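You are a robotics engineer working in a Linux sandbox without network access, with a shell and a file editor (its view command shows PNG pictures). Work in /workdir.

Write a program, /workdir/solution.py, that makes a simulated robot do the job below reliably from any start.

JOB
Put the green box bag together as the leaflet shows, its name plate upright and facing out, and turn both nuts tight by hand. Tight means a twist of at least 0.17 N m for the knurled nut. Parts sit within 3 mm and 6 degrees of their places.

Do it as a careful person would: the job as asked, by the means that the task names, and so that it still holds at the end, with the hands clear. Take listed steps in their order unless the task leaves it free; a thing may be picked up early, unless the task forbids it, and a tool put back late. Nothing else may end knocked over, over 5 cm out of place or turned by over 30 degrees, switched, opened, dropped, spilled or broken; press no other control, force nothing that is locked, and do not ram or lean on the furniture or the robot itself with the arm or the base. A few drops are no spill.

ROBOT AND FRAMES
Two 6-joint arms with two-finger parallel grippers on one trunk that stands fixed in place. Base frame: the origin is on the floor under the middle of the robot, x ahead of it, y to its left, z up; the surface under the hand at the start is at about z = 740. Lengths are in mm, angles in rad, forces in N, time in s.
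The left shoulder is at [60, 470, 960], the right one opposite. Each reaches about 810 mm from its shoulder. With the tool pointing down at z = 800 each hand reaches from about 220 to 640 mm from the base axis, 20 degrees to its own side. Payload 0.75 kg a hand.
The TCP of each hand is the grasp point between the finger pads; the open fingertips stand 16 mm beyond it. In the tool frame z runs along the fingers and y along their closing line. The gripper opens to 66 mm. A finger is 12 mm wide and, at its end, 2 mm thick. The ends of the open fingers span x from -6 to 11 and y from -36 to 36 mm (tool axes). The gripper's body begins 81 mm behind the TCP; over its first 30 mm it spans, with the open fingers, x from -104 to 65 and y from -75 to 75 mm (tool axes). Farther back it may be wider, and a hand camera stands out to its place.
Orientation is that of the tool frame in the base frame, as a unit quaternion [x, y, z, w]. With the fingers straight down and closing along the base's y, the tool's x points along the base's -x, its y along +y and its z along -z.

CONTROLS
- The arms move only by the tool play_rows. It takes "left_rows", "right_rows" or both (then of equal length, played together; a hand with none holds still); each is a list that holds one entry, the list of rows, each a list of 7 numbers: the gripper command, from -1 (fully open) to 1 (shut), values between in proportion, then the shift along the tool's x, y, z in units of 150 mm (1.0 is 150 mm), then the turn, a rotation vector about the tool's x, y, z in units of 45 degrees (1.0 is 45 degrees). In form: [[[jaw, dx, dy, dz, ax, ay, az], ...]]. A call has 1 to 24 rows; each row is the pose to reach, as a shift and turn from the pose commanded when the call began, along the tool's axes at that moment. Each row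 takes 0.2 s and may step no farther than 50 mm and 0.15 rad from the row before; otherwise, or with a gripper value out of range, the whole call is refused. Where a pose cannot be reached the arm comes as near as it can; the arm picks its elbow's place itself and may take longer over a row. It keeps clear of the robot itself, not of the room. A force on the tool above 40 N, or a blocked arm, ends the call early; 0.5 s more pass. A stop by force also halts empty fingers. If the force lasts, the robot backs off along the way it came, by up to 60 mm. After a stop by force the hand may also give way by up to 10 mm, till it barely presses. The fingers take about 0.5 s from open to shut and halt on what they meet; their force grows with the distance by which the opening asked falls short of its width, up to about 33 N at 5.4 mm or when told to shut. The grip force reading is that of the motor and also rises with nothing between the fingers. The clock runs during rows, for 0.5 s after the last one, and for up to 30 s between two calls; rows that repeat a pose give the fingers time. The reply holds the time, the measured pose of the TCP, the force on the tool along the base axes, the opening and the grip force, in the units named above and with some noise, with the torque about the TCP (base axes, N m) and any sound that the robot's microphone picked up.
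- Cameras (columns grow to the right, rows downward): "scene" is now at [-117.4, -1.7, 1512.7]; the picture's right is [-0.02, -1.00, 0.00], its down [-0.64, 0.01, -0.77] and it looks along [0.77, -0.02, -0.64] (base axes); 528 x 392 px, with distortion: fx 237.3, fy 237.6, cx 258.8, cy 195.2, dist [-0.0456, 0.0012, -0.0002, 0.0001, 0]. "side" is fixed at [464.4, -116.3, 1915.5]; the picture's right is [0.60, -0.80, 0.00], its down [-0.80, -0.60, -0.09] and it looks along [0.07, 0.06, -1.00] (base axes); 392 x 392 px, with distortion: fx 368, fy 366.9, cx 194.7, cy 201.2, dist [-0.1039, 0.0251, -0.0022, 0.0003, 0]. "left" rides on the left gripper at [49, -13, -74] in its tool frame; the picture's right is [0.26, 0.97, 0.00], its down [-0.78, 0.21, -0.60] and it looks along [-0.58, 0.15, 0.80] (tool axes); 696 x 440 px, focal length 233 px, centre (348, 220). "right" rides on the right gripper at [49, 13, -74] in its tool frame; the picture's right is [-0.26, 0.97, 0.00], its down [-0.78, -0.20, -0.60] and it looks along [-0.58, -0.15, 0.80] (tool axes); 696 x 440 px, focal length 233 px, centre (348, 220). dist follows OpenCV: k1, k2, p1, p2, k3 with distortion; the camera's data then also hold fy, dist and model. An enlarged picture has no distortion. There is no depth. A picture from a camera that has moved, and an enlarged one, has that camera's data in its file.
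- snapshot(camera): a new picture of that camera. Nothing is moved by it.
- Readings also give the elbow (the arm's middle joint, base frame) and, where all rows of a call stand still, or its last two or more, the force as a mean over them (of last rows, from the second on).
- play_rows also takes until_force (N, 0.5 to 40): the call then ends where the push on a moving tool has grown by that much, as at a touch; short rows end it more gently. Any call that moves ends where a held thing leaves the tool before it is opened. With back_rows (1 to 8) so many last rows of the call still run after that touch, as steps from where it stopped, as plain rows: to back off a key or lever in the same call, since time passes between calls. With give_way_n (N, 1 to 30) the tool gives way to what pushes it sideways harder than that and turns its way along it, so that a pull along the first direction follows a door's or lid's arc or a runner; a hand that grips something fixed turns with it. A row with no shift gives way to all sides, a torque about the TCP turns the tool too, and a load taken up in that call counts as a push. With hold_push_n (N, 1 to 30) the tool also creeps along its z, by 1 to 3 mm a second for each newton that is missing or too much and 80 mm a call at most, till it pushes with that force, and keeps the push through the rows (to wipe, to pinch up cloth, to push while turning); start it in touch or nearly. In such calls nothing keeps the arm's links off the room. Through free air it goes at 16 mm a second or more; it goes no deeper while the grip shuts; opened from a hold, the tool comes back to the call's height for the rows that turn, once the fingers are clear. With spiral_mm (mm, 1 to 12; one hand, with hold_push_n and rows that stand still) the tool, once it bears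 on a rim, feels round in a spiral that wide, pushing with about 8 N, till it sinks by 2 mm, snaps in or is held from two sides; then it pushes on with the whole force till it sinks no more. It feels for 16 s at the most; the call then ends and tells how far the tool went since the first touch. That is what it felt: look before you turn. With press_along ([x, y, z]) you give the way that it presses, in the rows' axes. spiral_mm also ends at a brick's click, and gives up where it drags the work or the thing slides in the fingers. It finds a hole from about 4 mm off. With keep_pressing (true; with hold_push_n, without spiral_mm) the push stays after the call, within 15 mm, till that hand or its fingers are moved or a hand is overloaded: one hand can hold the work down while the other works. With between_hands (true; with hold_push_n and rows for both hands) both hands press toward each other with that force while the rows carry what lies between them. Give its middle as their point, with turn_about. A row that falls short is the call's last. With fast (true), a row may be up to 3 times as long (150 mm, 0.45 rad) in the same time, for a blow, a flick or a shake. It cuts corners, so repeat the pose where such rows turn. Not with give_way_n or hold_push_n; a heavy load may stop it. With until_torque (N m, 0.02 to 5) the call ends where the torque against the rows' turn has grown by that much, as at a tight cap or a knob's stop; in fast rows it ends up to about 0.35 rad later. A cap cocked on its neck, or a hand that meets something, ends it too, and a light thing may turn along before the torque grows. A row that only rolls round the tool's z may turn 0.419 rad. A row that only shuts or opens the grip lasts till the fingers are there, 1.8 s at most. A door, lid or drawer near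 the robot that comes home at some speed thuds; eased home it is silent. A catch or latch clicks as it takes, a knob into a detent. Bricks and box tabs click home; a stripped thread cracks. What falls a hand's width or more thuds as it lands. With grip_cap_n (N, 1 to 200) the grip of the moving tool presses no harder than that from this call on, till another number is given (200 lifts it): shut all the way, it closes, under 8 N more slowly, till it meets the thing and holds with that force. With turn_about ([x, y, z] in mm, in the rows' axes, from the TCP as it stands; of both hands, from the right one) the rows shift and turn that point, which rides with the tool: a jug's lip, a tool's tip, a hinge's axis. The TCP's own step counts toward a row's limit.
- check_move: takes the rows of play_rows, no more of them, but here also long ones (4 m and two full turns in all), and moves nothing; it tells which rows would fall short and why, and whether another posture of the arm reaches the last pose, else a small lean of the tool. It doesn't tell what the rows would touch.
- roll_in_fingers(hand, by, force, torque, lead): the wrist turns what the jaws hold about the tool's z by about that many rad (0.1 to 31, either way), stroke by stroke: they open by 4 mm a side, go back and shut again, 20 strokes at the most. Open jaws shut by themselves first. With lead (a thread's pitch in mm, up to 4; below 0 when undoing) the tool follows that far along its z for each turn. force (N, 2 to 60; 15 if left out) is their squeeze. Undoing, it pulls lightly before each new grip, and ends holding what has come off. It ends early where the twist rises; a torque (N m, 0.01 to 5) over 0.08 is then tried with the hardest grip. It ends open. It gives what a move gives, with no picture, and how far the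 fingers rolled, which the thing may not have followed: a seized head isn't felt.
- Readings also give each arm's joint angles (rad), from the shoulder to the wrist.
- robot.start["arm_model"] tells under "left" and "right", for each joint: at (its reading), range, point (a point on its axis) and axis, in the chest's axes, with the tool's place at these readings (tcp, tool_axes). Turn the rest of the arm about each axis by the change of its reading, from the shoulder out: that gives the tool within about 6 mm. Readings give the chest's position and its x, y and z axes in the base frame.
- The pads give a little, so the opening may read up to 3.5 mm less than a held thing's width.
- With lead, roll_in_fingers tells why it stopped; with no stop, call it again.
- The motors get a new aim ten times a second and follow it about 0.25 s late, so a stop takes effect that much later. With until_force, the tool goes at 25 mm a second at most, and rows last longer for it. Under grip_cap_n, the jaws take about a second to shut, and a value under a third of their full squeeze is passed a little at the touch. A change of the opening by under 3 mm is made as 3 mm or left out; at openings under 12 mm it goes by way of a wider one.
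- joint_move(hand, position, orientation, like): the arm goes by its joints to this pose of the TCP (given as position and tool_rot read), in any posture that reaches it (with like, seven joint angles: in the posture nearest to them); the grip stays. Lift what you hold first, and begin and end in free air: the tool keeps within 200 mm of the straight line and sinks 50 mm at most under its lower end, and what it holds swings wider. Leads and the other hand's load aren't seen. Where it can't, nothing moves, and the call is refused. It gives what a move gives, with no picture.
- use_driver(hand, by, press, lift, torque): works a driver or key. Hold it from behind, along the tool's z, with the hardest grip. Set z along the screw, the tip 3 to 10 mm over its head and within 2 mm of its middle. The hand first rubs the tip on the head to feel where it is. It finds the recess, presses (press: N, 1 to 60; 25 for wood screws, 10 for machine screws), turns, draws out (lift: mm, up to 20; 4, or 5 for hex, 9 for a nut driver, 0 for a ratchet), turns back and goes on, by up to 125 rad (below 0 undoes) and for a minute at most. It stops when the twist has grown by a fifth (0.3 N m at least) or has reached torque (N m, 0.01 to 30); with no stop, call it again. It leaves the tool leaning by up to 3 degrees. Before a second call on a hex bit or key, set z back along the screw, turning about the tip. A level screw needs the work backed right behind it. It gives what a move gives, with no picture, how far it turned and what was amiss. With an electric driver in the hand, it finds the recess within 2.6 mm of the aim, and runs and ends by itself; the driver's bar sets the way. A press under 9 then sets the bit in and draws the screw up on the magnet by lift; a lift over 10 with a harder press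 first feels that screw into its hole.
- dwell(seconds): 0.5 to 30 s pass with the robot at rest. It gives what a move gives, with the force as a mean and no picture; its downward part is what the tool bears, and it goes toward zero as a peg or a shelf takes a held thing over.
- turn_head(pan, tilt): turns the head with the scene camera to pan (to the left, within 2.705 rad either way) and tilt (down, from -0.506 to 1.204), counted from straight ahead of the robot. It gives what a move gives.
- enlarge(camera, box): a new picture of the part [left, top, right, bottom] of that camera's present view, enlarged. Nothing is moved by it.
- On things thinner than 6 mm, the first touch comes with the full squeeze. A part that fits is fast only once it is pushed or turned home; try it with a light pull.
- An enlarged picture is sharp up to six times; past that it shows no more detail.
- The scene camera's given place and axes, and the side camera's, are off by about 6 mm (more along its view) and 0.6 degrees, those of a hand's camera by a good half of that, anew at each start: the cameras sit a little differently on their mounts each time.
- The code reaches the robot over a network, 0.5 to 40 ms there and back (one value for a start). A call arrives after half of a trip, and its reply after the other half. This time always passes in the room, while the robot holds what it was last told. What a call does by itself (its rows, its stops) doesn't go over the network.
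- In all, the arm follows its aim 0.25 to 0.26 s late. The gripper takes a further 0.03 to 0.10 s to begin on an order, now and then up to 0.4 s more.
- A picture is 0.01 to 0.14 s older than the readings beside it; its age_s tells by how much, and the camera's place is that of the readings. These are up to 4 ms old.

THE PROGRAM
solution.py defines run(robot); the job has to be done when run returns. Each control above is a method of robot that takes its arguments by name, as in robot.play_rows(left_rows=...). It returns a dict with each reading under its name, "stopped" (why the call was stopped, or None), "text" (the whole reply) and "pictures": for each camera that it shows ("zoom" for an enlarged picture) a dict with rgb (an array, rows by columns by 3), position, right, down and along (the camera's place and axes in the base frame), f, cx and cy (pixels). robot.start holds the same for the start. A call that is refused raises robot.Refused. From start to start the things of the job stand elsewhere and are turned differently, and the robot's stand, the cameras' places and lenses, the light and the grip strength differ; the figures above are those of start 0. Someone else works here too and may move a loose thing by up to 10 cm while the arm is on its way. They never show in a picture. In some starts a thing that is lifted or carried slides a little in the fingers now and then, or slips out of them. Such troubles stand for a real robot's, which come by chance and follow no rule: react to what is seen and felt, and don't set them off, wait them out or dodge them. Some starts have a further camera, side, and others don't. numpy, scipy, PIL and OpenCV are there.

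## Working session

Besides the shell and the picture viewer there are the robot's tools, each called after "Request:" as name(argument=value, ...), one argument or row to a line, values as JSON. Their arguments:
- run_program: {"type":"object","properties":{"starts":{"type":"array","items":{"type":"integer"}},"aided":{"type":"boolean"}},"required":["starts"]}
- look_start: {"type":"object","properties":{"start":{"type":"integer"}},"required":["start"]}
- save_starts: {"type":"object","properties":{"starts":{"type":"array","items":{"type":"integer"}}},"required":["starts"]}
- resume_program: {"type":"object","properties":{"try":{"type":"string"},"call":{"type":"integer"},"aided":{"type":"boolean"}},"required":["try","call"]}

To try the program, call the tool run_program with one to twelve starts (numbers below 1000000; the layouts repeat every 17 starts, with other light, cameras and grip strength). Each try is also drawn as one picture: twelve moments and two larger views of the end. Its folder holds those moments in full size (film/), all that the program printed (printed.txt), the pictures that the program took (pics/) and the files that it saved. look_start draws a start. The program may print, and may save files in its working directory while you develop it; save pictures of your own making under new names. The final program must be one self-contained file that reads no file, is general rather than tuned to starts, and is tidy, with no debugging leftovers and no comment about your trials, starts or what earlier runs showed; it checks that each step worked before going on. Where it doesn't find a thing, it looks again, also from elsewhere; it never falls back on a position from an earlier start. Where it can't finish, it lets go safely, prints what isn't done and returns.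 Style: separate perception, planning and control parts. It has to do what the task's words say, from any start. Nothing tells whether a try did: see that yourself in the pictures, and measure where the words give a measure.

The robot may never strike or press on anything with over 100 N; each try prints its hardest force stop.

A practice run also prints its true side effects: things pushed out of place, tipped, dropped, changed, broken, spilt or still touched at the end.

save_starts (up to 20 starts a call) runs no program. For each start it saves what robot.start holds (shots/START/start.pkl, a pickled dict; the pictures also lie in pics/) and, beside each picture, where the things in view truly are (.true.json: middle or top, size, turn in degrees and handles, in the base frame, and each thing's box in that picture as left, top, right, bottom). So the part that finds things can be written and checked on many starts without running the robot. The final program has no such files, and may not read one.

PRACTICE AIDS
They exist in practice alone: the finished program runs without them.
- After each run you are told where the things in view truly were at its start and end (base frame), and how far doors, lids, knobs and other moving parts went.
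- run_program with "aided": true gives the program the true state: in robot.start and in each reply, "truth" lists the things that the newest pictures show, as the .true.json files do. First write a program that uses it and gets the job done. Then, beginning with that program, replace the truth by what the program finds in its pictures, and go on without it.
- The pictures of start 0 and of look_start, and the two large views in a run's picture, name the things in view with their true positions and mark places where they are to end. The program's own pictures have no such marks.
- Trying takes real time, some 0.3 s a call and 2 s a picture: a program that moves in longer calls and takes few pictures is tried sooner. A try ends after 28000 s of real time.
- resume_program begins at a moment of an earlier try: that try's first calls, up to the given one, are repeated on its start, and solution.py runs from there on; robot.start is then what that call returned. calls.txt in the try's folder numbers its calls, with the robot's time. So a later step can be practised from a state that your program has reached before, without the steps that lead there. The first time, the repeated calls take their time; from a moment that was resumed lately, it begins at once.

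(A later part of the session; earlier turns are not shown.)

```bash
cd /workdir && cat src/d_*.py src/i_*.py src/j_*.py
```

```text
# =============================================================================
# Models: the robot
# =============================================================================

HANDS = ("left", "right")
SIDE = {"left": 1, "right": -1}
SHOULDER = {hand: np.array([60.0, 470.0 * side, 960.0]) for hand, side in SIDE.items()}
UPPER_ARM, FOREARM, TOOL_LENGTH = np.array([59.55, 0.0, 300.0]), 300.0, 199.8
JOINT_LOW = np.array([-3.0, -1.75, 0.40, -2.6, 0.35, -2.95])
JOINT_HIGH = np.array([3.0, 1.15, 3.00, 2.6, 2.15, 2.95])
WIDEST = 66.0
PAD = np.array([3.5, 0.0, 11.0])

FINGER_TIP = np.vstack([box((-1.44, 8.45), (0, 1.47), (15.9,)), box((-21.2, 19.95), (5.38, 25.26), (-40,))])
FINGER_ROOT = np.vstack([FINGER_TIP[4:], box((-24, 29), (7, 32), (-56, -81))])
FINGERS = [Shape([("black", mirrored(p, y=s)) for p in (FINGER_TIP, FINGER_ROOT)], grain=4) for s in BOTH]
OPEN_FINGERS = Shape([("black", mirrored(FINGER_TIP + Y * WIDEST / 2, y=s)) for s in BOTH],
                     grain=1, trust=lambda p: p[:, 2] > -30)
HAND_BODY = Shape([("black", box(*sides)) for sides in (
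    ((-34, 34), (-76, 76), (-135, -75)), ((30, 66), (-27, 27), (-105, -65)),
    ((-104, -30), (-30, 30), (-155, -100)), ((-40, 40), (-40, 40), (-230, -135)))], grain=8)
LINK = Shape([("black", box((-32, 32), (-38, 38), (0, 300)))], grain=10)
BASE_PLATE = Shape([("black", box((-150, 180), (-700, 700), (TABLE, 833)))], grain=8)


def other(hand):
    return "left" if hand == "right" else "right"


def links(hand, q):
    """The frames of the six joints (each before its link), their axes, and the tool's pose."""
    frames, axes, now = [], [], pose(SHOULDER[hand])
    offsets = (0, 0, 0), UPPER_ARM, (0, 0, FOREARM), (0, 0, 0), (0, 0, 0), (0, 0, TOOL_LENGTH)
    for angle, rolls, offset in zip(q, (1, 0, 0, 1, 0, 1), offsets):
        axis = np.array([0.0, 1 - rolls, -SIDE[hand] * rolls])
        now = now @ pose(axes=turn(axis * angle))
        frames.append(now)
        axes.append(now[:3, :3] @ axis)
        now = now @ pose(offset)
    return np.array(frames), np.array(axes), now


def forward(hand, q):
    return links(hand, q)[2]


def jacobian(hand, q, point=None):
    """How a point riding on the tool (the TCP if none) shifts and turns with the joints."""
    frames, axes, tool = links(hand, q)
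    return np.vstack([np.cross(axes, (tool[:3, 3] if point is None else point) - frames[:, :3, 3]).T, axes.T])


def weight_on_joints(hand, q):
    """Roughly the torque (N m) of the arm's own weight on each joint."""
    frames, axes, tool = links(hand, q)
    at = frames[:, :3, 3]
    masses = (1, 0.3 * at[1] + 0.7 * at[2], 0.8), (2, (at[2] + at[3]) / 2, 0.75), (5, (at[4] + tool[:3, 3]) / 2, 0.9)
    return sum(np.sum(axes * np.cross(place - at, -0.0098 * mass * UP), 1) * (np.arange(6) <= last)
               for last, place, mass in masses)


def backward(hand, tool):
    """Joint angles for a pose, with the elbow up and the wrist bent down."""
    spin = -SIDE[hand]
    wrist = tool[:3, 3] - TOOL_LENGTH * tool[:3, 2] - SHOULDER[hand]
    upper, crook = norm(UPPER_ARM), np.arctan2(UPPER_ARM[0], UPPER_ARM[2])
    bend = np.arccos(np.clip((wrist @ wrist - upper ** 2 - FOREARM ** 2) / (2 * upper * FOREARM), -1, 0.998))
    waist = np.arctan2(wrist[1], wrist[0])
    lift = (np.arctan2(np.hypot(*wrist[:2]), wrist[2]) - crook
            - np.arctan2(FOREARM * np.sin(bend), upper + FOREARM * np.cos(bend)))
    m = (rot_z(waist) @ rot_y(lift + bend + crook)).T @ tool[:3, :3]
    return np.array([spin * waist, lift, bend + crook, spin * np.arctan2(m[1, 2], m[0, 2]),
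                     np.arccos(np.clip(m[2, 2], -1, 1)), spin * np.arctan2(m[2, 1], -m[2, 0])])


def room_in_joints(q):
    """How far the nearest joint is from the end of its easy range; below zero the pose is out of reach."""
    return np.minimum(q - JOINT_LOW, JOINT_HIGH - q).min()


def pointing_down(yaw=0.0, lean=0.0):
    """Tool axes with the camera facing along yaw, and the wrist leaning back to the camera's side."""
    return rot_z(yaw) @ rot_y(np.pi - lean)


def camera_mount(hand):
    """The hand camera's pose in the tool frame, as built."""
    side = SIDE[hand]
    axes = np.array([[0.256 * side, 0.967, 0], [-0.776, 0.2055 * side, -0.596], [-0.576, 0.153 * side, 0.803]]).T
    return pose((48.3, -12.75 * side, -73.8), Rotation.from_matrix(axes).as_matrix())


def finger_bodies(tool, gap):
    return [(finger, tool @ shift(y=s * gap / 2)) for finger, s in zip(FINGERS, BOTH)]


def fingertips(gap):
    return np.vstack([mirrored(FINGER_TIP[:4] + Y * gap / 2, y=s) for s in BOTH])


def arm_bodies(hand, q, tool):
    frames = links(hand, q)[0]
    return [(HAND_BODY, tool), (LINK, frames[2]), (LINK, frames[1] @ pose(axes=rot_y(11 * DEG)))]


# =============================================================================
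# Planning: keeping clear of things
# =============================================================================

CLEARANCE = 24.0
BACK_OF_TABLE = np.array([(780, y, z) for y in range(-350, 351, 10) for z in range(740, 1001, 20)], float)


class Surroundings:
    """What one arm must keep clear of, as points."""

    def __init__(self, world, hand, leave_out=(), other_rolls=(0.0,)):
        self.world, self.hand = world, hand
        self.held = [(kind_of(name).shape, world.relative(hand, name)) for name in world.riding_on(hand)]
        bodies = world.bodies([name for name in world.things()
                               if name not in leave_out and name not in world.riding_on(hand)])
        tool = world.place(other(hand))
        bodies += arm_bodies(other(hand), world.joints[other(hand)], tool)[1:] + finger_bodies(tool, WIDEST)
        bodies += [(HAND_BODY, tool @ pose(axes=rot_z(roll))) for roll in other_rolls]
        self.things = np.vstack([apply(place, shape.cloud) for shape, place in bodies] + [BACK_OF_TABLE])
        self.solids = [(shape, inverse(place)) for shape, place in bodies]

    def _distance(self, bodies, points, within):
        for shape, place in bodies:
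            middle, radius = apply(place, (shape.low + shape.high) / 2), norm(shape.high - shape.low) / 2
            near = points[(np.abs(points - middle) < radius + within).all(1)]
            within = shape.distance(apply(inverse(place), near), within)
        return within

    def finger_room(self, tool, gap):
        return self._distance(finger_bodies(tool, gap), self.things, 30.0)

    def cuts_in(self, points):
        """Whether any of the points is well inside a thing, or below the table."""
        return points[:, 2].min() < TABLE - 1.5 or any(
            shape.distance(apply(back, points), -1.0) < -1 for shape, back in self.solids
            if norm(apply(back, points[0]) - shape.middle) < norm(shape.high - shape.middle) + 90)

    def body_room(self, tool, q):
        """Room round the hand's body and the forearm; the robot's base plate asks for more than things do."""
        bodies = arm_bodies(self.hand, q, tool)[:2]
        corners = apply(tool, HAND_BODY.points)
        over_plate = np.maximum(corners[:, 0] - BASE_PLATE.high[0], corners[:, 2] - BASE_PLATE.high[2]).min()
        return min(self._distance(bodies, self.things, 40.0), corners[:, 2].min() - TABLE, over_plate - 5)

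    def load_room(self, tool):
        return self._distance([(shape, tool @ local) for shape, local in self.held], self.things, 40.0)

    def cost(self, tool, gap, finger_room=2.0):
        """What speaks against having the tool here; infinite if it can't be."""
        q = self.world.joints_for(self.hand, tool)
        in_joints = room_in_joints(q)
        if in_joints < 0 or apply(tool, HAND_BODY.points)[:, 2].min() < TABLE + 7:
            return np.inf
        fingers = self.finger_room(tool, gap)
        body = self.body_room(tool, q) if fingers >= finger_room else 0
        if body < 7 or self.cuts_in(apply(tool, fingertips(gap))):
            return np.inf
        return 6 * max(0.25 - in_joints, 0) + max(25 - body, 0) / 8 + max(6 - fingers, 0) / 8 + 0.05 * abs(q[5])

    def reaches(self, tool):
        return room_in_joints(self.world.joints_for(self.hand, tool)) >= 0

    def _raised(self, tool, by):
        """Joint angles for the tool raised, and drawn in or out as far as its reach asks."""
        inward = unit((SHOULDER[self.hand] - tool[:3, 3] + TOOL_LENGTH * tool[:3, 2]) * [1, 1, 0])
        choices = (self.world.joints_for(self.hand, pose(by * UP + way * inward) @ tool)
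                   for way in (0, *range(8, 160, 8), *range(-15, -150, -15)))
        return next((q for q in choices if room_in_joints(q) >= 0), None)

    def _room(self, tool, q, gap):
        """The least room round the hand and its load."""
        points = np.vstack([apply(tool @ local, shape.points) for shape, local in self.held]
                           + [tool[None, :3, 3] + 16 * tool[:3, 2]])
        over_plate = np.maximum(points[:, 0] - BASE_PLATE.high[0], points[:, 2] - BASE_PLATE.high[2]).min()
        return min(self.finger_room(tool, gap), self.body_room(tool, q), self.load_room(tool), over_plate,
                   points[:, 2].min() - TABLE)

    def _tightness(self, path, gap):
        """By how much (mm) a path comes closer to things than it should; near its ends it may be as close as they."""
        joints = np.vstack([np.linspace(a, b, int(np.abs(b - a).max() / 0.05) + 2) for a, b in zip(path, path[1:])])
        tools = [self.world.tool_at(self.hand, q) for q in joints]
        room = np.array([self._room(tool, q, gap) for tool, q in zip(tools, joints)])
        wanted = np.full(len(room), CLEARANCE)
        for end in (0, -1):
            way = np.array([norm((tool[:3, 3] - tools[end][:3, 3])[:2]) for tool in tools])
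            wanted = np.minimum(wanted, min(room[end], CLEARANCE) - 4 + 0.5 * way)
        return (wanted - room).max()

    def _lowest(self, tool, gap):
        """How low the tool can come straight down from a pose."""
        while self.reaches(raised(tool, -8)):
            spare = self._room(tool, self.world.joints_for(self.hand, tool), gap) - CLEARANCE - 2
            if spare < 2:
                break
            tool = raised(tool, -spare)
        return tool[2, 3]

    def _lowered(self, up, down, gap):
        """The way between two upright legs, as low as things allow."""
        tools = [self.world.tool_at(self.hand, q)
                 for q in np.linspace(up[-1], down[0], int(np.abs(down[0] - up[-1]).max() / 0.04) + 2)]
        way = np.r_[0, np.cumsum([max(norm(s[:3]), 120 * norm(s[3:])) for s in map(step_between, tools, tools[1:])])]
        legs = [[(q, self.world.tool_at(self.hand, q)[2, 3]) for q in leg] for leg in (up, down)]
        lowest = np.array([self._lowest(tool, gap) for tool in tools])
        lowest[[0, -1]] = np.maximum(lowest[[0, -1]], (legs[0][0][1], legs[1][-1][1]))
        levels = (lowest - 2 * np.maximum(np.abs(way - way[:, None]) - 15, 0)).max(1)
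        return ([q for q, z in legs[0] if z <= levels[0]]
                + [self.world.joints_for(self.hand, raised(tool, min(z - tool[2, 3], 0))) for tool, z in zip(tools, levels)]
                + [q for q, z in legs[1] if z <= levels[-1]])

    def route(self, goal, gap):
        """Joint angles that lead to a pose: straight up, over everything, and straight down. A load is kept as
        low as things allow, so that a fall does little harm."""
        ends = (self.world.place(self.hand), self.world.joints[self.hand]), (goal, self.world.joints_for(self.hand, goal))
        best = np.inf, None, None
        for level in max(tool[2, 3] for tool, _ in ends) + np.arange(0, 260, 30):
            legs = [[q] + [self._raised(tool, by) for by in np.linspace(0, level - tool[2, 3], 6)[1:]] for tool, q in ends]
            up, down = ([q for q in leg if q is not None] for leg in (legs[0], legs[1][::-1]))
            best = min(best, (self._tightness(up + down, gap), up, down), key=lambda way: way[0])
            if best[0] <= 0:
                break
        tightness, up, down = best
        if self.held:
            low = self._lowered(up, down, gap)
            if self._tightness(low, gap) <= max(tightness, 0) + 3:
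                return low
        return up + down


# =============================================================================
# Planning: which hand takes a part, how, and where to
# =============================================================================

LIFT, STAND_OFF = 28.0, 25.0
FINGER_PLAY = 1.2
MOST_SLANT, EASY_SLANT = 51 * DEG, 35 * DEG
RELAY_COST = 5.0


def depth_in(shape, tool, opening):
    """How far the tool, given in a shape's frame, has to back off until its fingers are clear of that."""
    points = apply(inverse(tool), shape.cloud)
    near = (np.abs(points[:, :2] - PAD[:2]) < (30, opening / 2 + 30)).all(1)
    return FINGER_TIP[0, 2] - points[near, 2].min(initial=FINGER_TIP[0, 2])


class Grip:
    """A way to hold a part: the tool's pose in the part's frame. A nut is held close to the wrist's own axis."""

    def __init__(self, shape, pinch, lean, flipped, on_axis):
        corner_drop = 5 * (abs(np.cos(lean)) + abs(np.sin(lean)) - 1)
        pad = PAD * [0.3, 1, 1] if on_axis else PAD
        self.tool = (pinch.frame @ shift(z=-corner_drop) @ pose(axes=rot_y(lean) @ rot_z(np.pi * flipped))
                     @ pose(-pad))
        self.pinch, self.lean, self.width = pinch, abs(lean), pinch.width
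        self.opening, self.parting = min(pinch.width + 20, WIDEST), min(pinch.width + 10, WIDEST)
        self.depth = depth_in(shape, self.tool, self.opening)

    def clears(self, shape):
        """Whether the hand touches the part with its pads alone."""
        fingers = [body for gap in (self.width + 3, self.opening) for body in finger_bodies(self.tool, gap)]
        return (HAND_BODY.distance(apply(inverse(self.tool), shape.cloud), 10) > 7
                and all(finger.distance(apply(inverse(place), shape.cloud), 1.0) > 0.5 for finger, place in fingers))


@lru_cache(None)
def all_grips(kind):
    grips = [Grip(kind.shape, pinch, lean, flipped, kind is KINDS["nut"] and lean == 0) for pinch in kind.pinches
             for lean in np.r_[-50:51:5] * DEG for flipped in (0, 1)]
    return [grip for grip in grips if grip.clears(kind.shape)]


def slant(tool):
    return np.arccos(np.clip(-tool[2, 2], -1, 1))


def safe_tilt(shape, place):
    """From how far over a part falls back into the way it lies at a place."""
    size = np.ptp(shape.hull @ (rot_z(-yaw_of(place)) @ place[:3, :3]).T, axis=0)
    return 0.6 * np.arctan2(size[:2].min(), size[2])


def seat_of(world, name):
    """Where a part belongs, going by what it slides into."""
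    seats = [world.place(host) @ inverse(SEATS.get(host, np.eye(4))) @ SEATS[name] for host in fit_of(name).hosts]
    return nudged(seats[0], step_between(seats[0], seats[-1]) / 2)


def ways_round(name):
    """The turns that make no difference to a part."""
    kind = kind_of(name)
    return [pose(axes=rot_z(a)) for a in np.arange(12) * 30 * DEG] if kind.is_round else kind.alike


def lead_in(name, turned, corner):
    """Poses of a part, as against its seat, that bring it in. A snug part dips one lower corner in on a slant, until
    that lies against the wall, and comes upright as it sinks; so it finds its way from 2 mm off."""
    fit, half = fit_of(name), kind_of(name).shape.high
    toward, snug = fit.snug * np.array([*corner, 0]), fit.snug.sum()
    drop = 5.5 if snug == 2 else 6.5
    tilt = np.array([-toward[1] * drop / (2 * half[1]), toward[0] * drop / (2 * half[0]), 0])
    stages = [(-3.1, -3, 1), (2.1, 7.5, 1)] + [(2.0, 12.5, 0.9)] * int(snug == 2) + [(0.5, drop * snug + 9, 0)]
    return [pose(toward * (half + aside) + (0, fit.bias, fit.entry - depth), turn(share * tilt))
            @ pose(-toward * half) @ turned for aside, depth, share in stages[:None if snug else 2]]


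class Carry:
    """A hand, its grip, and where the part is to go: a pose over the table, or a turn in its seat. before: the
    carry that has to come first."""

    def __init__(self, cost=np.inf, hand=None, grip=None, goal=None, before=None):
        self.cost, self.hand, self.grip, self.goal, self.before = cost, hand, grip, goal, before

    def __lt__(self, rival):
        return self.cost < rival.cost

    def first(self):
        return self.before.first() if self.before else self


class Planner:
    """Plans for one part."""

    def __init__(self, world, name, banned=()):
        self.world, self.name, self.kind, self.banned = world, name, kind_of(name), banned
        self.around = {hand: Surroundings(world, hand, [name, *world.riding_on(name)]) for hand in HANDS}
        self.seatings = {}

    def _cost(self, hand, tool, grip, gap, rise, finger_room=2.0):
        """Of having the tool here, if it can also rise and back off from here."""
        top, back, around = raised(tool, rise), backed(tool, grip.depth + STAND_OFF), self.around[hand]
        if norm(apply(top, (0, 0, -TOOL_LENGTH)) - SHOULDER[hand]) > 615 or not around.reaches(top):
            return np.inf
        cost = around.cost(tool, gap, finger_room)
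        return cost if cost < np.inf and around.cost(back, gap, 0.0) < np.inf else np.inf

    def _grips(self, place, wanted=lambda grip: True):
        """The ways to take the part from a place, the most upright first: (least cost, hand, grip)."""
        slants = [(slant(place @ grip.tool), grip) for grip in all_grips(self.kind) if wanted(grip)]
        grips = [(grip.pinch.cost + (max(grip.lean, angle) / (20 * DEG)) ** 2, grip) for angle, grip in slants
                 if angle < MOST_SLANT]
        return [(cost, hand, grip) for cost, grip in sorted(grips, key=lambda pair: pair[0])
                for hand in HANDS if (hand, grip) not in self.banned]

    def _pick_cost(self, hand, grip, place):
        return self._cost(hand, place @ grip.tool, grip, grip.opening, 50)

    def picks(self, place, before=None):
        """All the ways in which the part can be taken from a place, the best first."""
        spent = before.cost + RELAY_COST if before else 0.0
        picks = [Carry(spent + least + self._pick_cost(hand, grip, place), hand, grip, None, before)
                 for least, hand, grip in self._grips(place)]
        return sorted(pick for pick in picks if pick.cost < np.inf)

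    # --- to the seat ----------------------------------------------------------------------------------------

    def release_height(self, hand, tool, gap):
        """How far above its seat the part has to be let go, for the fingers to stay clear."""
        fit = fit_of(self.name)
        heights = np.arange(fit.last, np.clip(fit.entry - 12, 1, 30), 1.5)
        return next((h for h in heights if min(self.around[hand].finger_room(raised(tool, h), g)
                                               for g in (gap - 10, gap)) >= FINGER_PLAY), None)

    def seating(self, hand, grip):
        """The best way round to bring the part to its seat."""
        best, seat, rise = Carry(), seat_of(self.world, self.name), fit_of(self.name).entry + LIFT
        for turned in ways_round(self.name):
            tool = seat @ turned @ grip.tool
            if slant(tool) < MOST_SLANT + 2 * DEG and self.around[hand].reaches(raised(tool, rise)):
                height = self.release_height(hand, tool, grip.parting)
                if height is not None:
                    cost = self._cost(hand, raised(tool, height), grip, grip.parting, rise - height, FINGER_PLAY)
                    best = min(best, Carry(cost + height / 10, hand, grip, turned))
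        return best

    def to_seat(self, place):
        def fits(grip):
            return grip.pinch.steady and (grip.lean == 0 or self.name not in NUTS)

        best, seat = Carry(), seat_of(self.world, self.name)
        hands = [hand for hand in HANDS if norm((seat[:3, 3] - SHOULDER[hand])[:2]) < 580]
        for least, hand, grip in self._grips(place, fits):
            if least > best.cost - 0.5:
                break
            known = self.seatings.get((hand, grip), Carry(0.0))
            cost = least + self._pick_cost(hand, grip, place) if hand in hands and known.cost < np.inf else np.inf
            if cost < best.cost - 0.5:
                known = self.seatings[hand, grip] = known if known.hand else self.seating(hand, grip)
                best = min(best, Carry(cost + known.cost, hand, grip, known.goal))
        return best

    # --- to a place on the table ----------------------------------------------------------------------------

    def _letting_go(self, grip, place):
        """The pose in which to let the part go so that it comes to lie at a place: tilted, if that spares the hand
        a steep slant."""
        if self.kind.is_round:
            place = place @ pose(axes=rot_z(-np.arctan2(grip.tool[1, 1], grip.tool[0, 1])))
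        tool = place @ grip.tool
        if slant(tool) <= EASY_SLANT:
            return place
        tilt = min(slant(tool) - EASY_SLANT, safe_tilt(self.kind.shape, place)) * unit(np.cross(UP, tool[:3, 2]))
        middle = apply(place, self.kind.shape.middle)
        return on_table(self.kind.shape, pose(middle, turn(tilt)) @ pose(-middle) @ place)

    def to_place(self, picks, place):
        best, steepest = Carry(), MOST_SLANT + safe_tilt(self.kind.shape, place)
        for pick in picks:
            if pick.cost > best.cost - 0.5:
                break
            if self.kind.is_round or slant(place @ pick.grip.tool) < steepest:
                goal = self._letting_go(pick.grip, place)
                tool, tilt = goal @ pick.grip.tool, np.arccos(min(goal[2, :3] @ place[2, :3], 1))
                if slant(tool) < MOST_SLANT:
                    cost = pick.cost + 3 * tilt + self._cost(pick.hand, tool, pick.grip, pick.grip.parting, 50)
                    best = min(best, Carry(cost, pick.hand, pick.grip, goal, pick.before))
        return best

    def room_at(self, place):
        return self.kind.shape.distance(apply(inverse(place), self.around["left"].things), 60.0)

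    def _free_places(self, keep_clear):
        """For some spots on the table, the handiest first: the poses in which the part lies there safely and free."""
        shape, y = self.kind.shape, seat_of(self.world, self.name)[1, 3]
        handy = np.array([400.0, 240.0 * np.sign(y if abs(y) > 60 else self.world.place(self.name)[1, 3]), TABLE])
        rests = [rest @ alike for rest in self.kind.rests if safe_tilt(shape, rest) > 11 * DEG
                 for alike in self.kind.alike[:1 if is_upright(rest) else None]]
        rests = [pose(-apply(rest, shape.middle) * [1, 1, 0]) @ rest for rest in rests]
        spots, taken = box(range(260, 580, 35), range(-420, 421, 35), (TABLE,)), []
        for spot in spots[np.argsort(norm(spots - handy))]:
            if all(norm(spot - used) > 65 for used in taken):
                places = [pose(spot, rot_z(yaw)) @ rest for rest in rests for yaw in np.arange(12) * 30 * DEG]
                places = [place for place in places if self.room_at(place) > 35 and not keep_clear(self.name, place)]
                if len(places) > 2:
                    taken.append(spot)
                    yield places

    def relay(self, picks, keep_clear=lambda name, place: False):
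        """The first of the carries, from place to place on the table, after which the part can go to its seat. If
        none leads there, just a carry to a free place, of infinite cost."""
        spots, anywhere = list(islice(self._free_places(keep_clear), 14)), Carry()
        for _ in range(3):
            reached, ways, used = [], [], 0
            for places in spots:
                carries = [(self.to_place(picks, place), place) for place in places]
                carries = sorted((pair for pair in carries if pair[0].hand), key=lambda pair: pair[0])
                if carries and used < 3:
                    reached, used = reached + carries, used + 1
                costs = ((carry.cost + self.to_seat(place).cost, carry) for carry, place in carries)
                ways += islice((way for way in costs if way[0] < np.inf), 2)
                if len(ways) >= 6:
                    break
            if ways:
                return min(ways)[1].first()
            anywhere = anywhere if anywhere.hand or not reached else reached[0][0]
            picks = sorted(pick for carry, place in reached for pick in self.picks(place, carry))
            picks = sorted({(pick.hand, pick.grip): pick for pick in picks[::-1]}.values())
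        return Carry(np.inf, anywhere.hand, anywhere.grip, anywhere.goal)


def pressing_pose(world, hand, name, spots):
    """The best pose in which a hand's shut fingertips touch one of some spots on a part, clear of the other hand
    however that rolls; and its cost."""
    around = Surroundings(world, hand, [name, "bag"], np.arange(12) * 30 * DEG)
    tips = pose(-FINGER_TIP[:4].mean(0) * [1, 0, 1])
    tools = [pose(spot, rot_x(-SIDE[hand] * lean) @ pointing_down(yaw)) @ tips for spot in apply(world.place(name), spots)
             for lean in np.r_[0:21:10] * DEG for yaw in np.arange(12) * 30 * DEG]
    costs = [around.cost(raised(tool, 5), 0, 3.0) + slant(tool) for tool in tools]
    return min(costs), tools[np.argmin(costs)]


def steadying_pose(world, hand, nut):
    """The best pose in which a hand holds the handle's arch on the side that is far from a nut, clear of the other
    hand however that rolls; and its cost."""
    around = Surroundings(world, hand, ["handle"], np.arange(12) * 30 * DEG)
    away, crown = -np.sign(world.relative("handle", nut)[0, 3]), next(p for p in KINDS["handle"].pinches if p.steady)
    tools = [world.place("handle") @ shift(z=3.3) @ pose(axes=rot_y(away * along)) @ shift(z=-3.3) @ grip.tool
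             for along in np.r_[20:41:10] * DEG for grip in all_grips(KINDS["handle"]) if grip.pinch is crown]
    costs = [around.cost(tool, WIDEST) + slant(tool) if around.reaches(raised(tool, 50)) else np.inf for tool in tools]
    return min(costs), tools[np.argmin(costs)]
```

```bash
cd /workdir && cat src/f_*.py src/h_*.py
```

```text
# =============================================================================
# Perception: where everything is, and how surely
# =============================================================================

ENOUGH_EDGES = 0.55


def spread(across, up, tilt, yaw):
    """Six standard deviations of a pose, from mm and degrees."""
    return np.array([across, across, up, tilt * DEG, tilt * DEG, yaw * DEG])


def lever(offset):
    """Carries a step over to a point that lies this far from the one it was told for."""
    result = np.eye(6)
    result[:3, 3:] = -skew(offset)
    return result


def in_axes(place):
    return np.kron(np.eye(2), place[:3, :3])


class World:
    """A Kalman filter over a tree of frames. Hands ride on arms whose errors are learnt as it goes, cameras on
    hands, and things stand on the table (None), ride on a hand, or sit on a stand or in the bag."""

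    ARM_ERRORS = np.r_[[0.025] * 6, 5, 5, 5, 0.001, 0.0015, 0.004, 0.004]  # joint zeros, base shift, sag
    TOOL_WOBBLE = spread(0.35, 0.35, 0.12, 0.1)
    PICTURE_ERROR = spread(0.1, 0.15, 0.12, 0.08)

    def __init__(self, scene_camera):
        frames = (*HANDS, "left camera", "right camera", "scene camera", *THINGS)
        arm = len(self.ARM_ERRORS)
        self.arm_slot = {hand: slice(k * arm, (k + 1) * arm) for k, hand in enumerate(HANDS)}
        self.slot = {name: slice(2 * arm + 6 * k, 2 * arm + 6 * k + 6) for k, name in enumerate(frames)}
        self.covariance = np.diag(np.r_[self.ARM_ERRORS, self.ARM_ERRORS, np.zeros(6 * len(frames))] ** 2)
        self.errors = {hand: np.zeros(arm) for hand in HANDS}
        self.parent, self.local, self.joints, self.gap = {}, {}, {}, {}
        self.last_place = {name: pose((*WORK_AREA.mean(0), TABLE)) for name in THINGS}
        self.shapes = {name: kind_of(name).shape for name in THINGS} | {hand: OPEN_FINGERS for hand in HANDS}
        self.put("scene camera", scene_camera, spread(6, 6, 0.6, 0.6))
        for hand in HANDS:
            self.put(hand, np.eye(4), self.TOOL_WOBBLE)
            self.put(hand + " camera", camera_mount(hand), spread(2.8, 2.8, 0.3, 0.3), hand)
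        for stand, stock in STOCK.items():
            for part, offset in stock.items():
                self.put(part, offset, spread(1.0, 0.2, 0.7, 0.7), stand)

    # --- the tree -------------------------------------------------------------------------------------------

    def put(self, name, local, doubt, parent=None):
        """Starts afresh with a frame."""
        slot = self.slot[name]
        self.parent[name], self.local[name] = parent, local
        self.covariance[slot, :] = self.covariance[:, slot] = 0
        self.covariance[slot, slot] = np.diag(doubt ** 2)

    def forget(self, name):
        if self.knows(name):
            self.last_place[name] = self.place(name)
        self.local.pop(name, None)

    def flip(self, name, flip):
        """A thing turns out to lie another way round than was thought."""
        change = np.eye(len(self.covariance))
        change[self.slot[name], self.slot[name]] = lever(self.local[name][:3, :3] @ flip[:3, 3])
        self.local[name], self.covariance = self.local[name] @ flip, change @ self.covariance @ change.T

    def swap(self, a, b):
        """Two like things on the table change names."""
        order = np.arange(len(self.covariance))
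        order[self.slot[a]], order[self.slot[b]] = order[self.slot[b]].copy(), order[self.slot[a]].copy()
        self.covariance = self.covariance[np.ix_(order, order)]
        self.local[a], self.local[b] = self.local[b], self.local[a]

    def knows(self, name):
        return name is None or (name in self.local and self.knows(self.parent[name]))

    def things(self):
        return [name for name in THINGS if self.knows(name)]

    def load_of(self, name):
        """The parts that a thing carries, and where; also while its own place isn't known."""
        return {part: self.local[part] for part in SEATS if part in self.local and self.parent[part] == name}

    def in_bag(self, name):
        return name in self.load_of("bag")

    def riding_on(self, frame):
        """The things that move with a frame."""
        own = [name for name in THINGS if name in self.local and self.parent[name] == frame]
        return own + [name for child in own for name in self.riding_on(child)]

    def _true_joints(self, hand, q):
        errors = self.errors[hand]
        return q + errors[:6] + np.r_[0, errors[9:], 0] * weight_on_joints(hand, q)

    def _base(self, name):
        """The pose of what a frame rides on."""
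        if name in HANDS:
            return pose(self.errors[name][6:9]) @ forward(name, self._true_joints(name, self.joints[name]))
        return np.eye(4) if self.parent[name] is None else self.place(self.parent[name])

    def place(self, name):
        return self._base(name) @ self.local[name]

    def relative(self, frame, name):
        return inverse(self.place(frame)) @ self.place(name)

    def joints_for(self, hand, tool):
        """What the joints read when the tool is truly at this pose."""
        true = backward(hand, pose(-self.errors[hand][6:9]) @ tool @ inverse(self.local[hand]))
        return 2 * true - self._true_joints(hand, true)

    def tool_at(self, hand, q):
        return pose(self.errors[hand][6:9]) @ forward(hand, self._true_joints(hand, q)) @ self.local[hand]

    def _slope(self, name, point):
        """How a point riding on a frame shifts and turns with the filter's state."""
        rows = np.zeros((6, len(self.covariance)))
        while name is not None:
            rows[:, self.slot[name]] = lever(point - self.place(name)[:3, 3]) @ in_axes(self._base(name))
            if name in HANDS:
                q = self.joints[name]
                joints = jacobian(name, self._true_joints(name, q), point)
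                rows[:, self.arm_slot[name]] = np.c_[joints, np.eye(6, 3), (joints * weight_on_joints(name, q))[:, 1:5]]
            name = self.parent[name]
        return rows

    def _relative_slope(self, frame, name):
        origin = self.place(name)[:3, 3]
        return self._slope(name, origin) - self._slope(frame, origin)

    def doubt(self, frame, name):
        """The covariance of a thing's pose as against a frame, in base axes."""
        rows = self._relative_slope(frame, name)
        return rows @ self.covariance @ rows.T

    def attach(self, name, parent):
        """From now on the thing moves with another frame."""
        place, rows = self.place(name), self._relative_slope(parent, name)
        self.parent[name] = parent
        base = self._base(name)
        self.local[name] = inverse(base) @ place
        change = np.eye(len(self.covariance))
        change[self.slot[name]] = in_axes(base).T @ rows
        self.covariance = change @ self.covariance @ change.T

    def shake(self, name, doubt, about=None):
        """A thing may have moved by about this much, in the axes and round the origin of a pose (else its own)."""
        place = self.place(name)
        about = place if about is None else about
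        rows = in_axes(self._base(name)).T @ lever(place[:3, 3] - about[:3, 3]) @ in_axes(about)
        self.covariance[self.slot[name], self.slot[name]] += rows * doubt ** 2 @ rows.T

    def _move(self, state):
        self.errors = {hand: self.errors[hand] + state[self.arm_slot[hand]] for hand in HANDS}
        self.local = {name: nudged(local, state[self.slot[name]]) for name, local in self.local.items()}

    def know(self, name, frame, place, doubt):
        """Takes in that a thing is at a place, within a doubt in that place's axes, as against a frame."""
        axes = in_axes(place).T
        rows = axes @ self._relative_slope(frame, name)
        gain = self.covariance @ rows.T @ np.linalg.inv(rows @ self.covariance @ rows.T + np.diag(doubt ** 2))
        self._move(gain @ axes @ step_between(self.place(name), place))
        self.covariance -= gain @ rows @ self.covariance

    def read(self, hand, q, gap):
        """New readings. What the arm's model leaves unexplained changes as the arm moves."""
        keep = np.exp(-norm(q - self.joints.get(hand, q)) / 0.6)
        slot = self.slot[hand]
        self.joints[hand], self.gap[hand] = q, gap
        self.local[hand] = nudged(np.eye(4), keep * step_between(np.eye(4), self.local[hand]))
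        self.covariance[slot, :] *= keep
        self.covariance[:, slot] *= keep
        self.covariance[slot, slot] += np.diag((1 - keep ** 2) * self.TOOL_WOBBLE ** 2)

    def readings(self):
        return dict(self.joints), dict(self.gap)

    @contextmanager
    def as_in(self, picture):
        """The arms as they were when a picture was taken."""
        now, (self.joints, self.gap) = self.readings(), picture.readings
        yield
        self.joints, self.gap = now

    def snapshot(self):
        return dict(self.errors), dict(self.local), dict(self.parent), self.covariance.copy()

    def restore(self, saved):
        self.errors, self.local, self.parent = (dict(part) for part in saved[:3])
        self.covariance = saved[3].copy()

    # --- measuring ------------------------------------------------------------------------------------------

    def bodies(self, names):
        return [(self.shapes[name], self.place(name)) for name in names]

    def in_the_way(self, camera, name):
        """All that may hide a thing from a camera, or lie behind it."""
        bodies = self.bodies([thing for thing in self.things() if thing != name]) + [(BASE_PLATE, np.eye(4))]
        if self.knows("bag"):
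            bodies.append((SHADE, self.place("bag")))
        for hand in HANDS:
            tool = self.place(hand)
            if name != hand:
                bodies += finger_bodies(tool, self.gap[hand])
            if camera != hand + " camera":
                bodies += arm_bodies(hand, self.joints[hand], tool)
        return bodies

    def edges(self, picture, name, extra=np.zeros(6)):
        bodies = [(self.shapes[name], nudged(self.place(name), extra))] + self.in_the_way(picture.camera, name)
        return Edges(picture, self.place(picture.camera), bodies)

    def measure(self, picture, name):
        """Fits a thing (or a hand's open fingers) to a picture, and keeps the result if enough of its edges are
        there. Returns that share, or None if too little of the thing is in view."""
        saved, rows = self.snapshot(), self._relative_slope(picture.camera, name)
        prior = rows @ self.covariance @ rows.T + np.diag(self.PICTURE_ERROR ** 2)
        information, step = np.linalg.inv(prior), np.zeros(6)
        gain = self.covariance @ rows.T @ information
        edges = self.edges(picture, name)
        if len(edges) < 25:
            return None
        doubt = np.median(edges.doubt(prior))
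        for width in [None] * (int(doubt > 0.8) + int(doubt > 8)) + [2.5, 1.5, 1.0]:
            if width is None:
                step = step + edges.search(prior, -information @ step)
            else:
                change, told, share = edges.refine(prior, -information @ step, width)
                step = step + change
            self.restore(saved)
            self._move(gain @ step)
            edges = self.edges(picture, name, step - rows @ gain @ step)
            if len(edges) < 15:
                share = 0.0
                break
        if share < ENOUGH_EDGES:
            self.restore(saved)
            return share
        rows = self._relative_slope(picture.camera, name)
        prior = rows @ self.covariance @ rows.T + np.diag(self.PICTURE_ERROR ** 2)
        gain = self.covariance @ rows.T @ np.linalg.inv(prior)
        self.covariance -= gain @ (prior - np.linalg.inv(np.linalg.inv(prior) + told)) @ gain.T
        self.covariance = (self.covariance + self.covariance.T) / 2
        return share


# =============================================================================
# Perception: taking pictures and keeping the world up to date
# =============================================================================

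SLIDES = spread(3, 0, 0, 2), spread(18, 0, 0, 10)
SLIPS = np.array([1.5, 0.3, 1.5, 0.02, 0.04, 0.02]), np.array([5, 0.5, 5, 0.03, 0.15, 0.03])


class Eyes:
    def __init__(self, link, world, pictures):
        self.link, self.world = link, world
        self.whole = {camera: Picture(camera, pictures[camera]) for camera in ("scene", *HANDS)}

    def picture(self, camera, points=None, margin=8.0):
        """A new picture, enlarged as far as the points and a margin (mm) round them allow."""
        whole = self.whole[camera]
        eye = self.world.place(whole.camera)
        low, size = np.zeros(2), whole.size
        if points is not None:
            depth = apply(inverse(eye), points)[:, 2]
            pixels = whole.pixels(eye, points)
            seen = (depth > 20) & whole.holds(pixels, -60)
            if seen.any():
                border = (margin * whole.f / depth[seen])[:, None]
                corners = np.clip([(pixels[seen] - border).min(0), (pixels[seen] + border).max(0)], 0, whole.size)
                size = whole.size * np.clip(((corners[1] - corners[0]) / whole.size).max(), 1 / 6, 1)
                low = np.clip(corners.mean(0) - size / 2, 0, whole.size - size)
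        if size[0] > 0.9 * whole.size[0]:
            return Picture(camera, self.link.call("snapshot", camera=camera)["pictures"][camera])
        reply = self.link.call("enlarge", camera=camera, box=np.r_[low, low + size].tolist())
        return Picture(camera, reply["pictures"]["zoom"])

    def outline(self, names):
        return np.vstack([apply(place, shape.cloud) for shape, place in self.world.bodies(names)])

    def _track(self, picture, name):
        """Measures a thing. If it doesn't fit well where it was, it may have slid: on the table, or in the fingers."""
        world, parent = self.world, self.world.parent[name]
        if parent in HANDS:
            slides, about = SLIPS, world.place(parent) @ pose(PAD)
        else:
            slides, about = () if parent == "bag" else SLIDES, pose(world.place(name)[:3, 3])
        start = world.snapshot()
        share = world.measure(picture, name)
        best = share or 0.0, world.snapshot()
        for slide in slides:
            if share is None or best[0] > 0.8:
                break
            world.restore(start)
            world.shake(parent if parent in STOCK else name, slide * [1, 1, 1, 1, 1, not kind_of(name).is_round], about)
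            wider = world.measure(picture, name) or 0.0
            if wider > max(best[0] + 0.08, 0.72):
                best = wider, world.snapshot()
        world.restore(best[1])
        return best[0] >= ENOUGH_EDGES

    def look(self, camera, names, points=None, also=()):
        """Measures the things, and in passing some more, in one picture; returns those that were seen."""
        doubt = max(np.sqrt(np.trace(self.world.doubt(camera + " camera", name)[:3, :3])) for name in names)
        picture = self.picture(camera, self.outline(names) if points is None else points, 6 + 3 * doubt)
        seen = {name for name in names if self._track(picture, name)}
        return seen | {name for name in also if (self.world.measure(picture, name) or 0) >= ENOUGH_EDGES}

    def _confirm(self, camera, name, place):
        """Takes a closer picture of a guess, and keeps it if the edges bear it out."""
        world, saved = self.world, self.world.snapshot()
        world.put(name, place, spread(4, 0.1, 0.1, 0.1 if kind_of(name).is_round else 3))
        telling = list(world.load_of(name)) if name in STOCK else []
        if self.look(camera, [*telling, name]) & set(telling or [name]):
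            return True
        world.restore(saved)
        return False

    def _search(self, camera, pictures):
        """Searches some pictures of the table for all that isn't known."""
        world = self.world
        for name in THINGS:
            if not world.knows(name) and not world.in_bag(name):
                overview = Overview(pictures, world, world.things())
                any(self._confirm(camera, name, place) for _, place in guesses(overview, name, world.load_of(name)))

    def _gone(self, pictures, name):
        others = [thing for thing in self.world.things() if thing not in (name, *self.world.load_of(name))]
        return Overview(pictures, self.world, others).score(self.world.bodies([name])[0]) < 0.22

    def review_table(self):
        """Looks over the table with the scene camera, and searches for what has moved or is missing."""
        world = self.world
        pictures = [self.picture("scene", np.vstack([box((215, 750), ys, (TABLE,)), box((720,), ys, (TABLE + 90,))]), 0)
                    for ys in ((-20, 520), (-520, 20))]
        gone = [name for name in world.things() if world.parent[name] in (None, *STOCK) and self._gone(pictures, name)]
        for name in {world.parent[name] or name for name in gone}:
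            world.forget(name)
        self._search("scene", pictures)

    def _pose_search(self, name, pictures):
        views = []
        for picture in pictures:
            with self.world.as_in(picture):
                views.append(Evidence(picture, self.world))
        return PoseSearch(name, views, apply(self.world.last_place[name], kind_of(name).shape.middle))

    def likely_spots(self, name, pictures):
        """Where the middle of a lost part may be, the likeliest first."""
        search = self._pose_search(name, pictures)
        places = search.best(3, by_middle=True)
        scores = search.score(places, 1.2)
        return search.middles(places[scores > max(0.4 * scores.max(), 0.05)])

    def _fit_guess(self, name, pictures):
        """Fits a part to some pictures; returns the mean share of its edges that are there, and what else speaks
        for the fit: that it explains many edges, and that it cuts into nothing."""
        world, shares, extent, signs = self.world, [], 1.0, 0.0
        for picture in pictures[::-1]:
            with world.as_in(picture):
                share = world.measure(picture, name)
                if share is not None:
                    shares, extent = shares + [share], extent + share * world.edges(picture, name).extent
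                signs += 0.15 * hole_shows(picture, world, name) if name in NUTS else 0.0
        others = self.outline([thing for thing in world.things() if thing != name] or [name])
        overlap = -kind_of(name).shape.distance(apply(inverse(world.place(name)), others), -2.0) - 2
        return np.mean(shares or [0.0]), signs + 0.15 * np.log(extent) - 0.05 * overlap

    def identify(self, name, pictures, least):
        """Makes out how a lost part lies from some close pictures; keeps the best fit if it is at least so good."""
        world, kind, search = self.world, kind_of(name), self._pose_search(name, pictures)
        start = world.snapshot()
        best = -np.inf, 0.0, start
        for place, doubt, favour in search.guesses():
            world.restore(start)
            world.put(name, place, np.full(6, 1e-3))
            world.shake(name, doubt, pose(search.middles(place)))
            fit, signs = self._fit_guess(name, pictures)
            merit = fit + signs + favour + 0.2 * search.score(world.place(name)) / len(pictures) + 0.02 * place[2, 2]
            best = max(best, (merit, fit, world.snapshot()), key=lambda one: one[0])
        world.restore(best[2] if best[1] >= least else start)
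        if world.knows(name) and kind.is_flat:
            turned = (inverse(world.last_place[name]) @ world.place(name) @ kind.flips)[:, :3, :3]
            world.flip(name, kind.flips[np.argmax(np.trace(turned, axis1=1, axis2=2) + 2 * turned[:, 2, 2])])
        return world.knows(name)

    def look_about(self, hand):
        """Measures all that a hand's camera shows, which also teaches the arm's errors, and searches for the rest."""
        picture = self.picture(hand)
        for name in [hand, *self.world.things()]:
            if name not in STOCK:
                self.world.measure(picture, name)
        self._search(hand, [picture])
```

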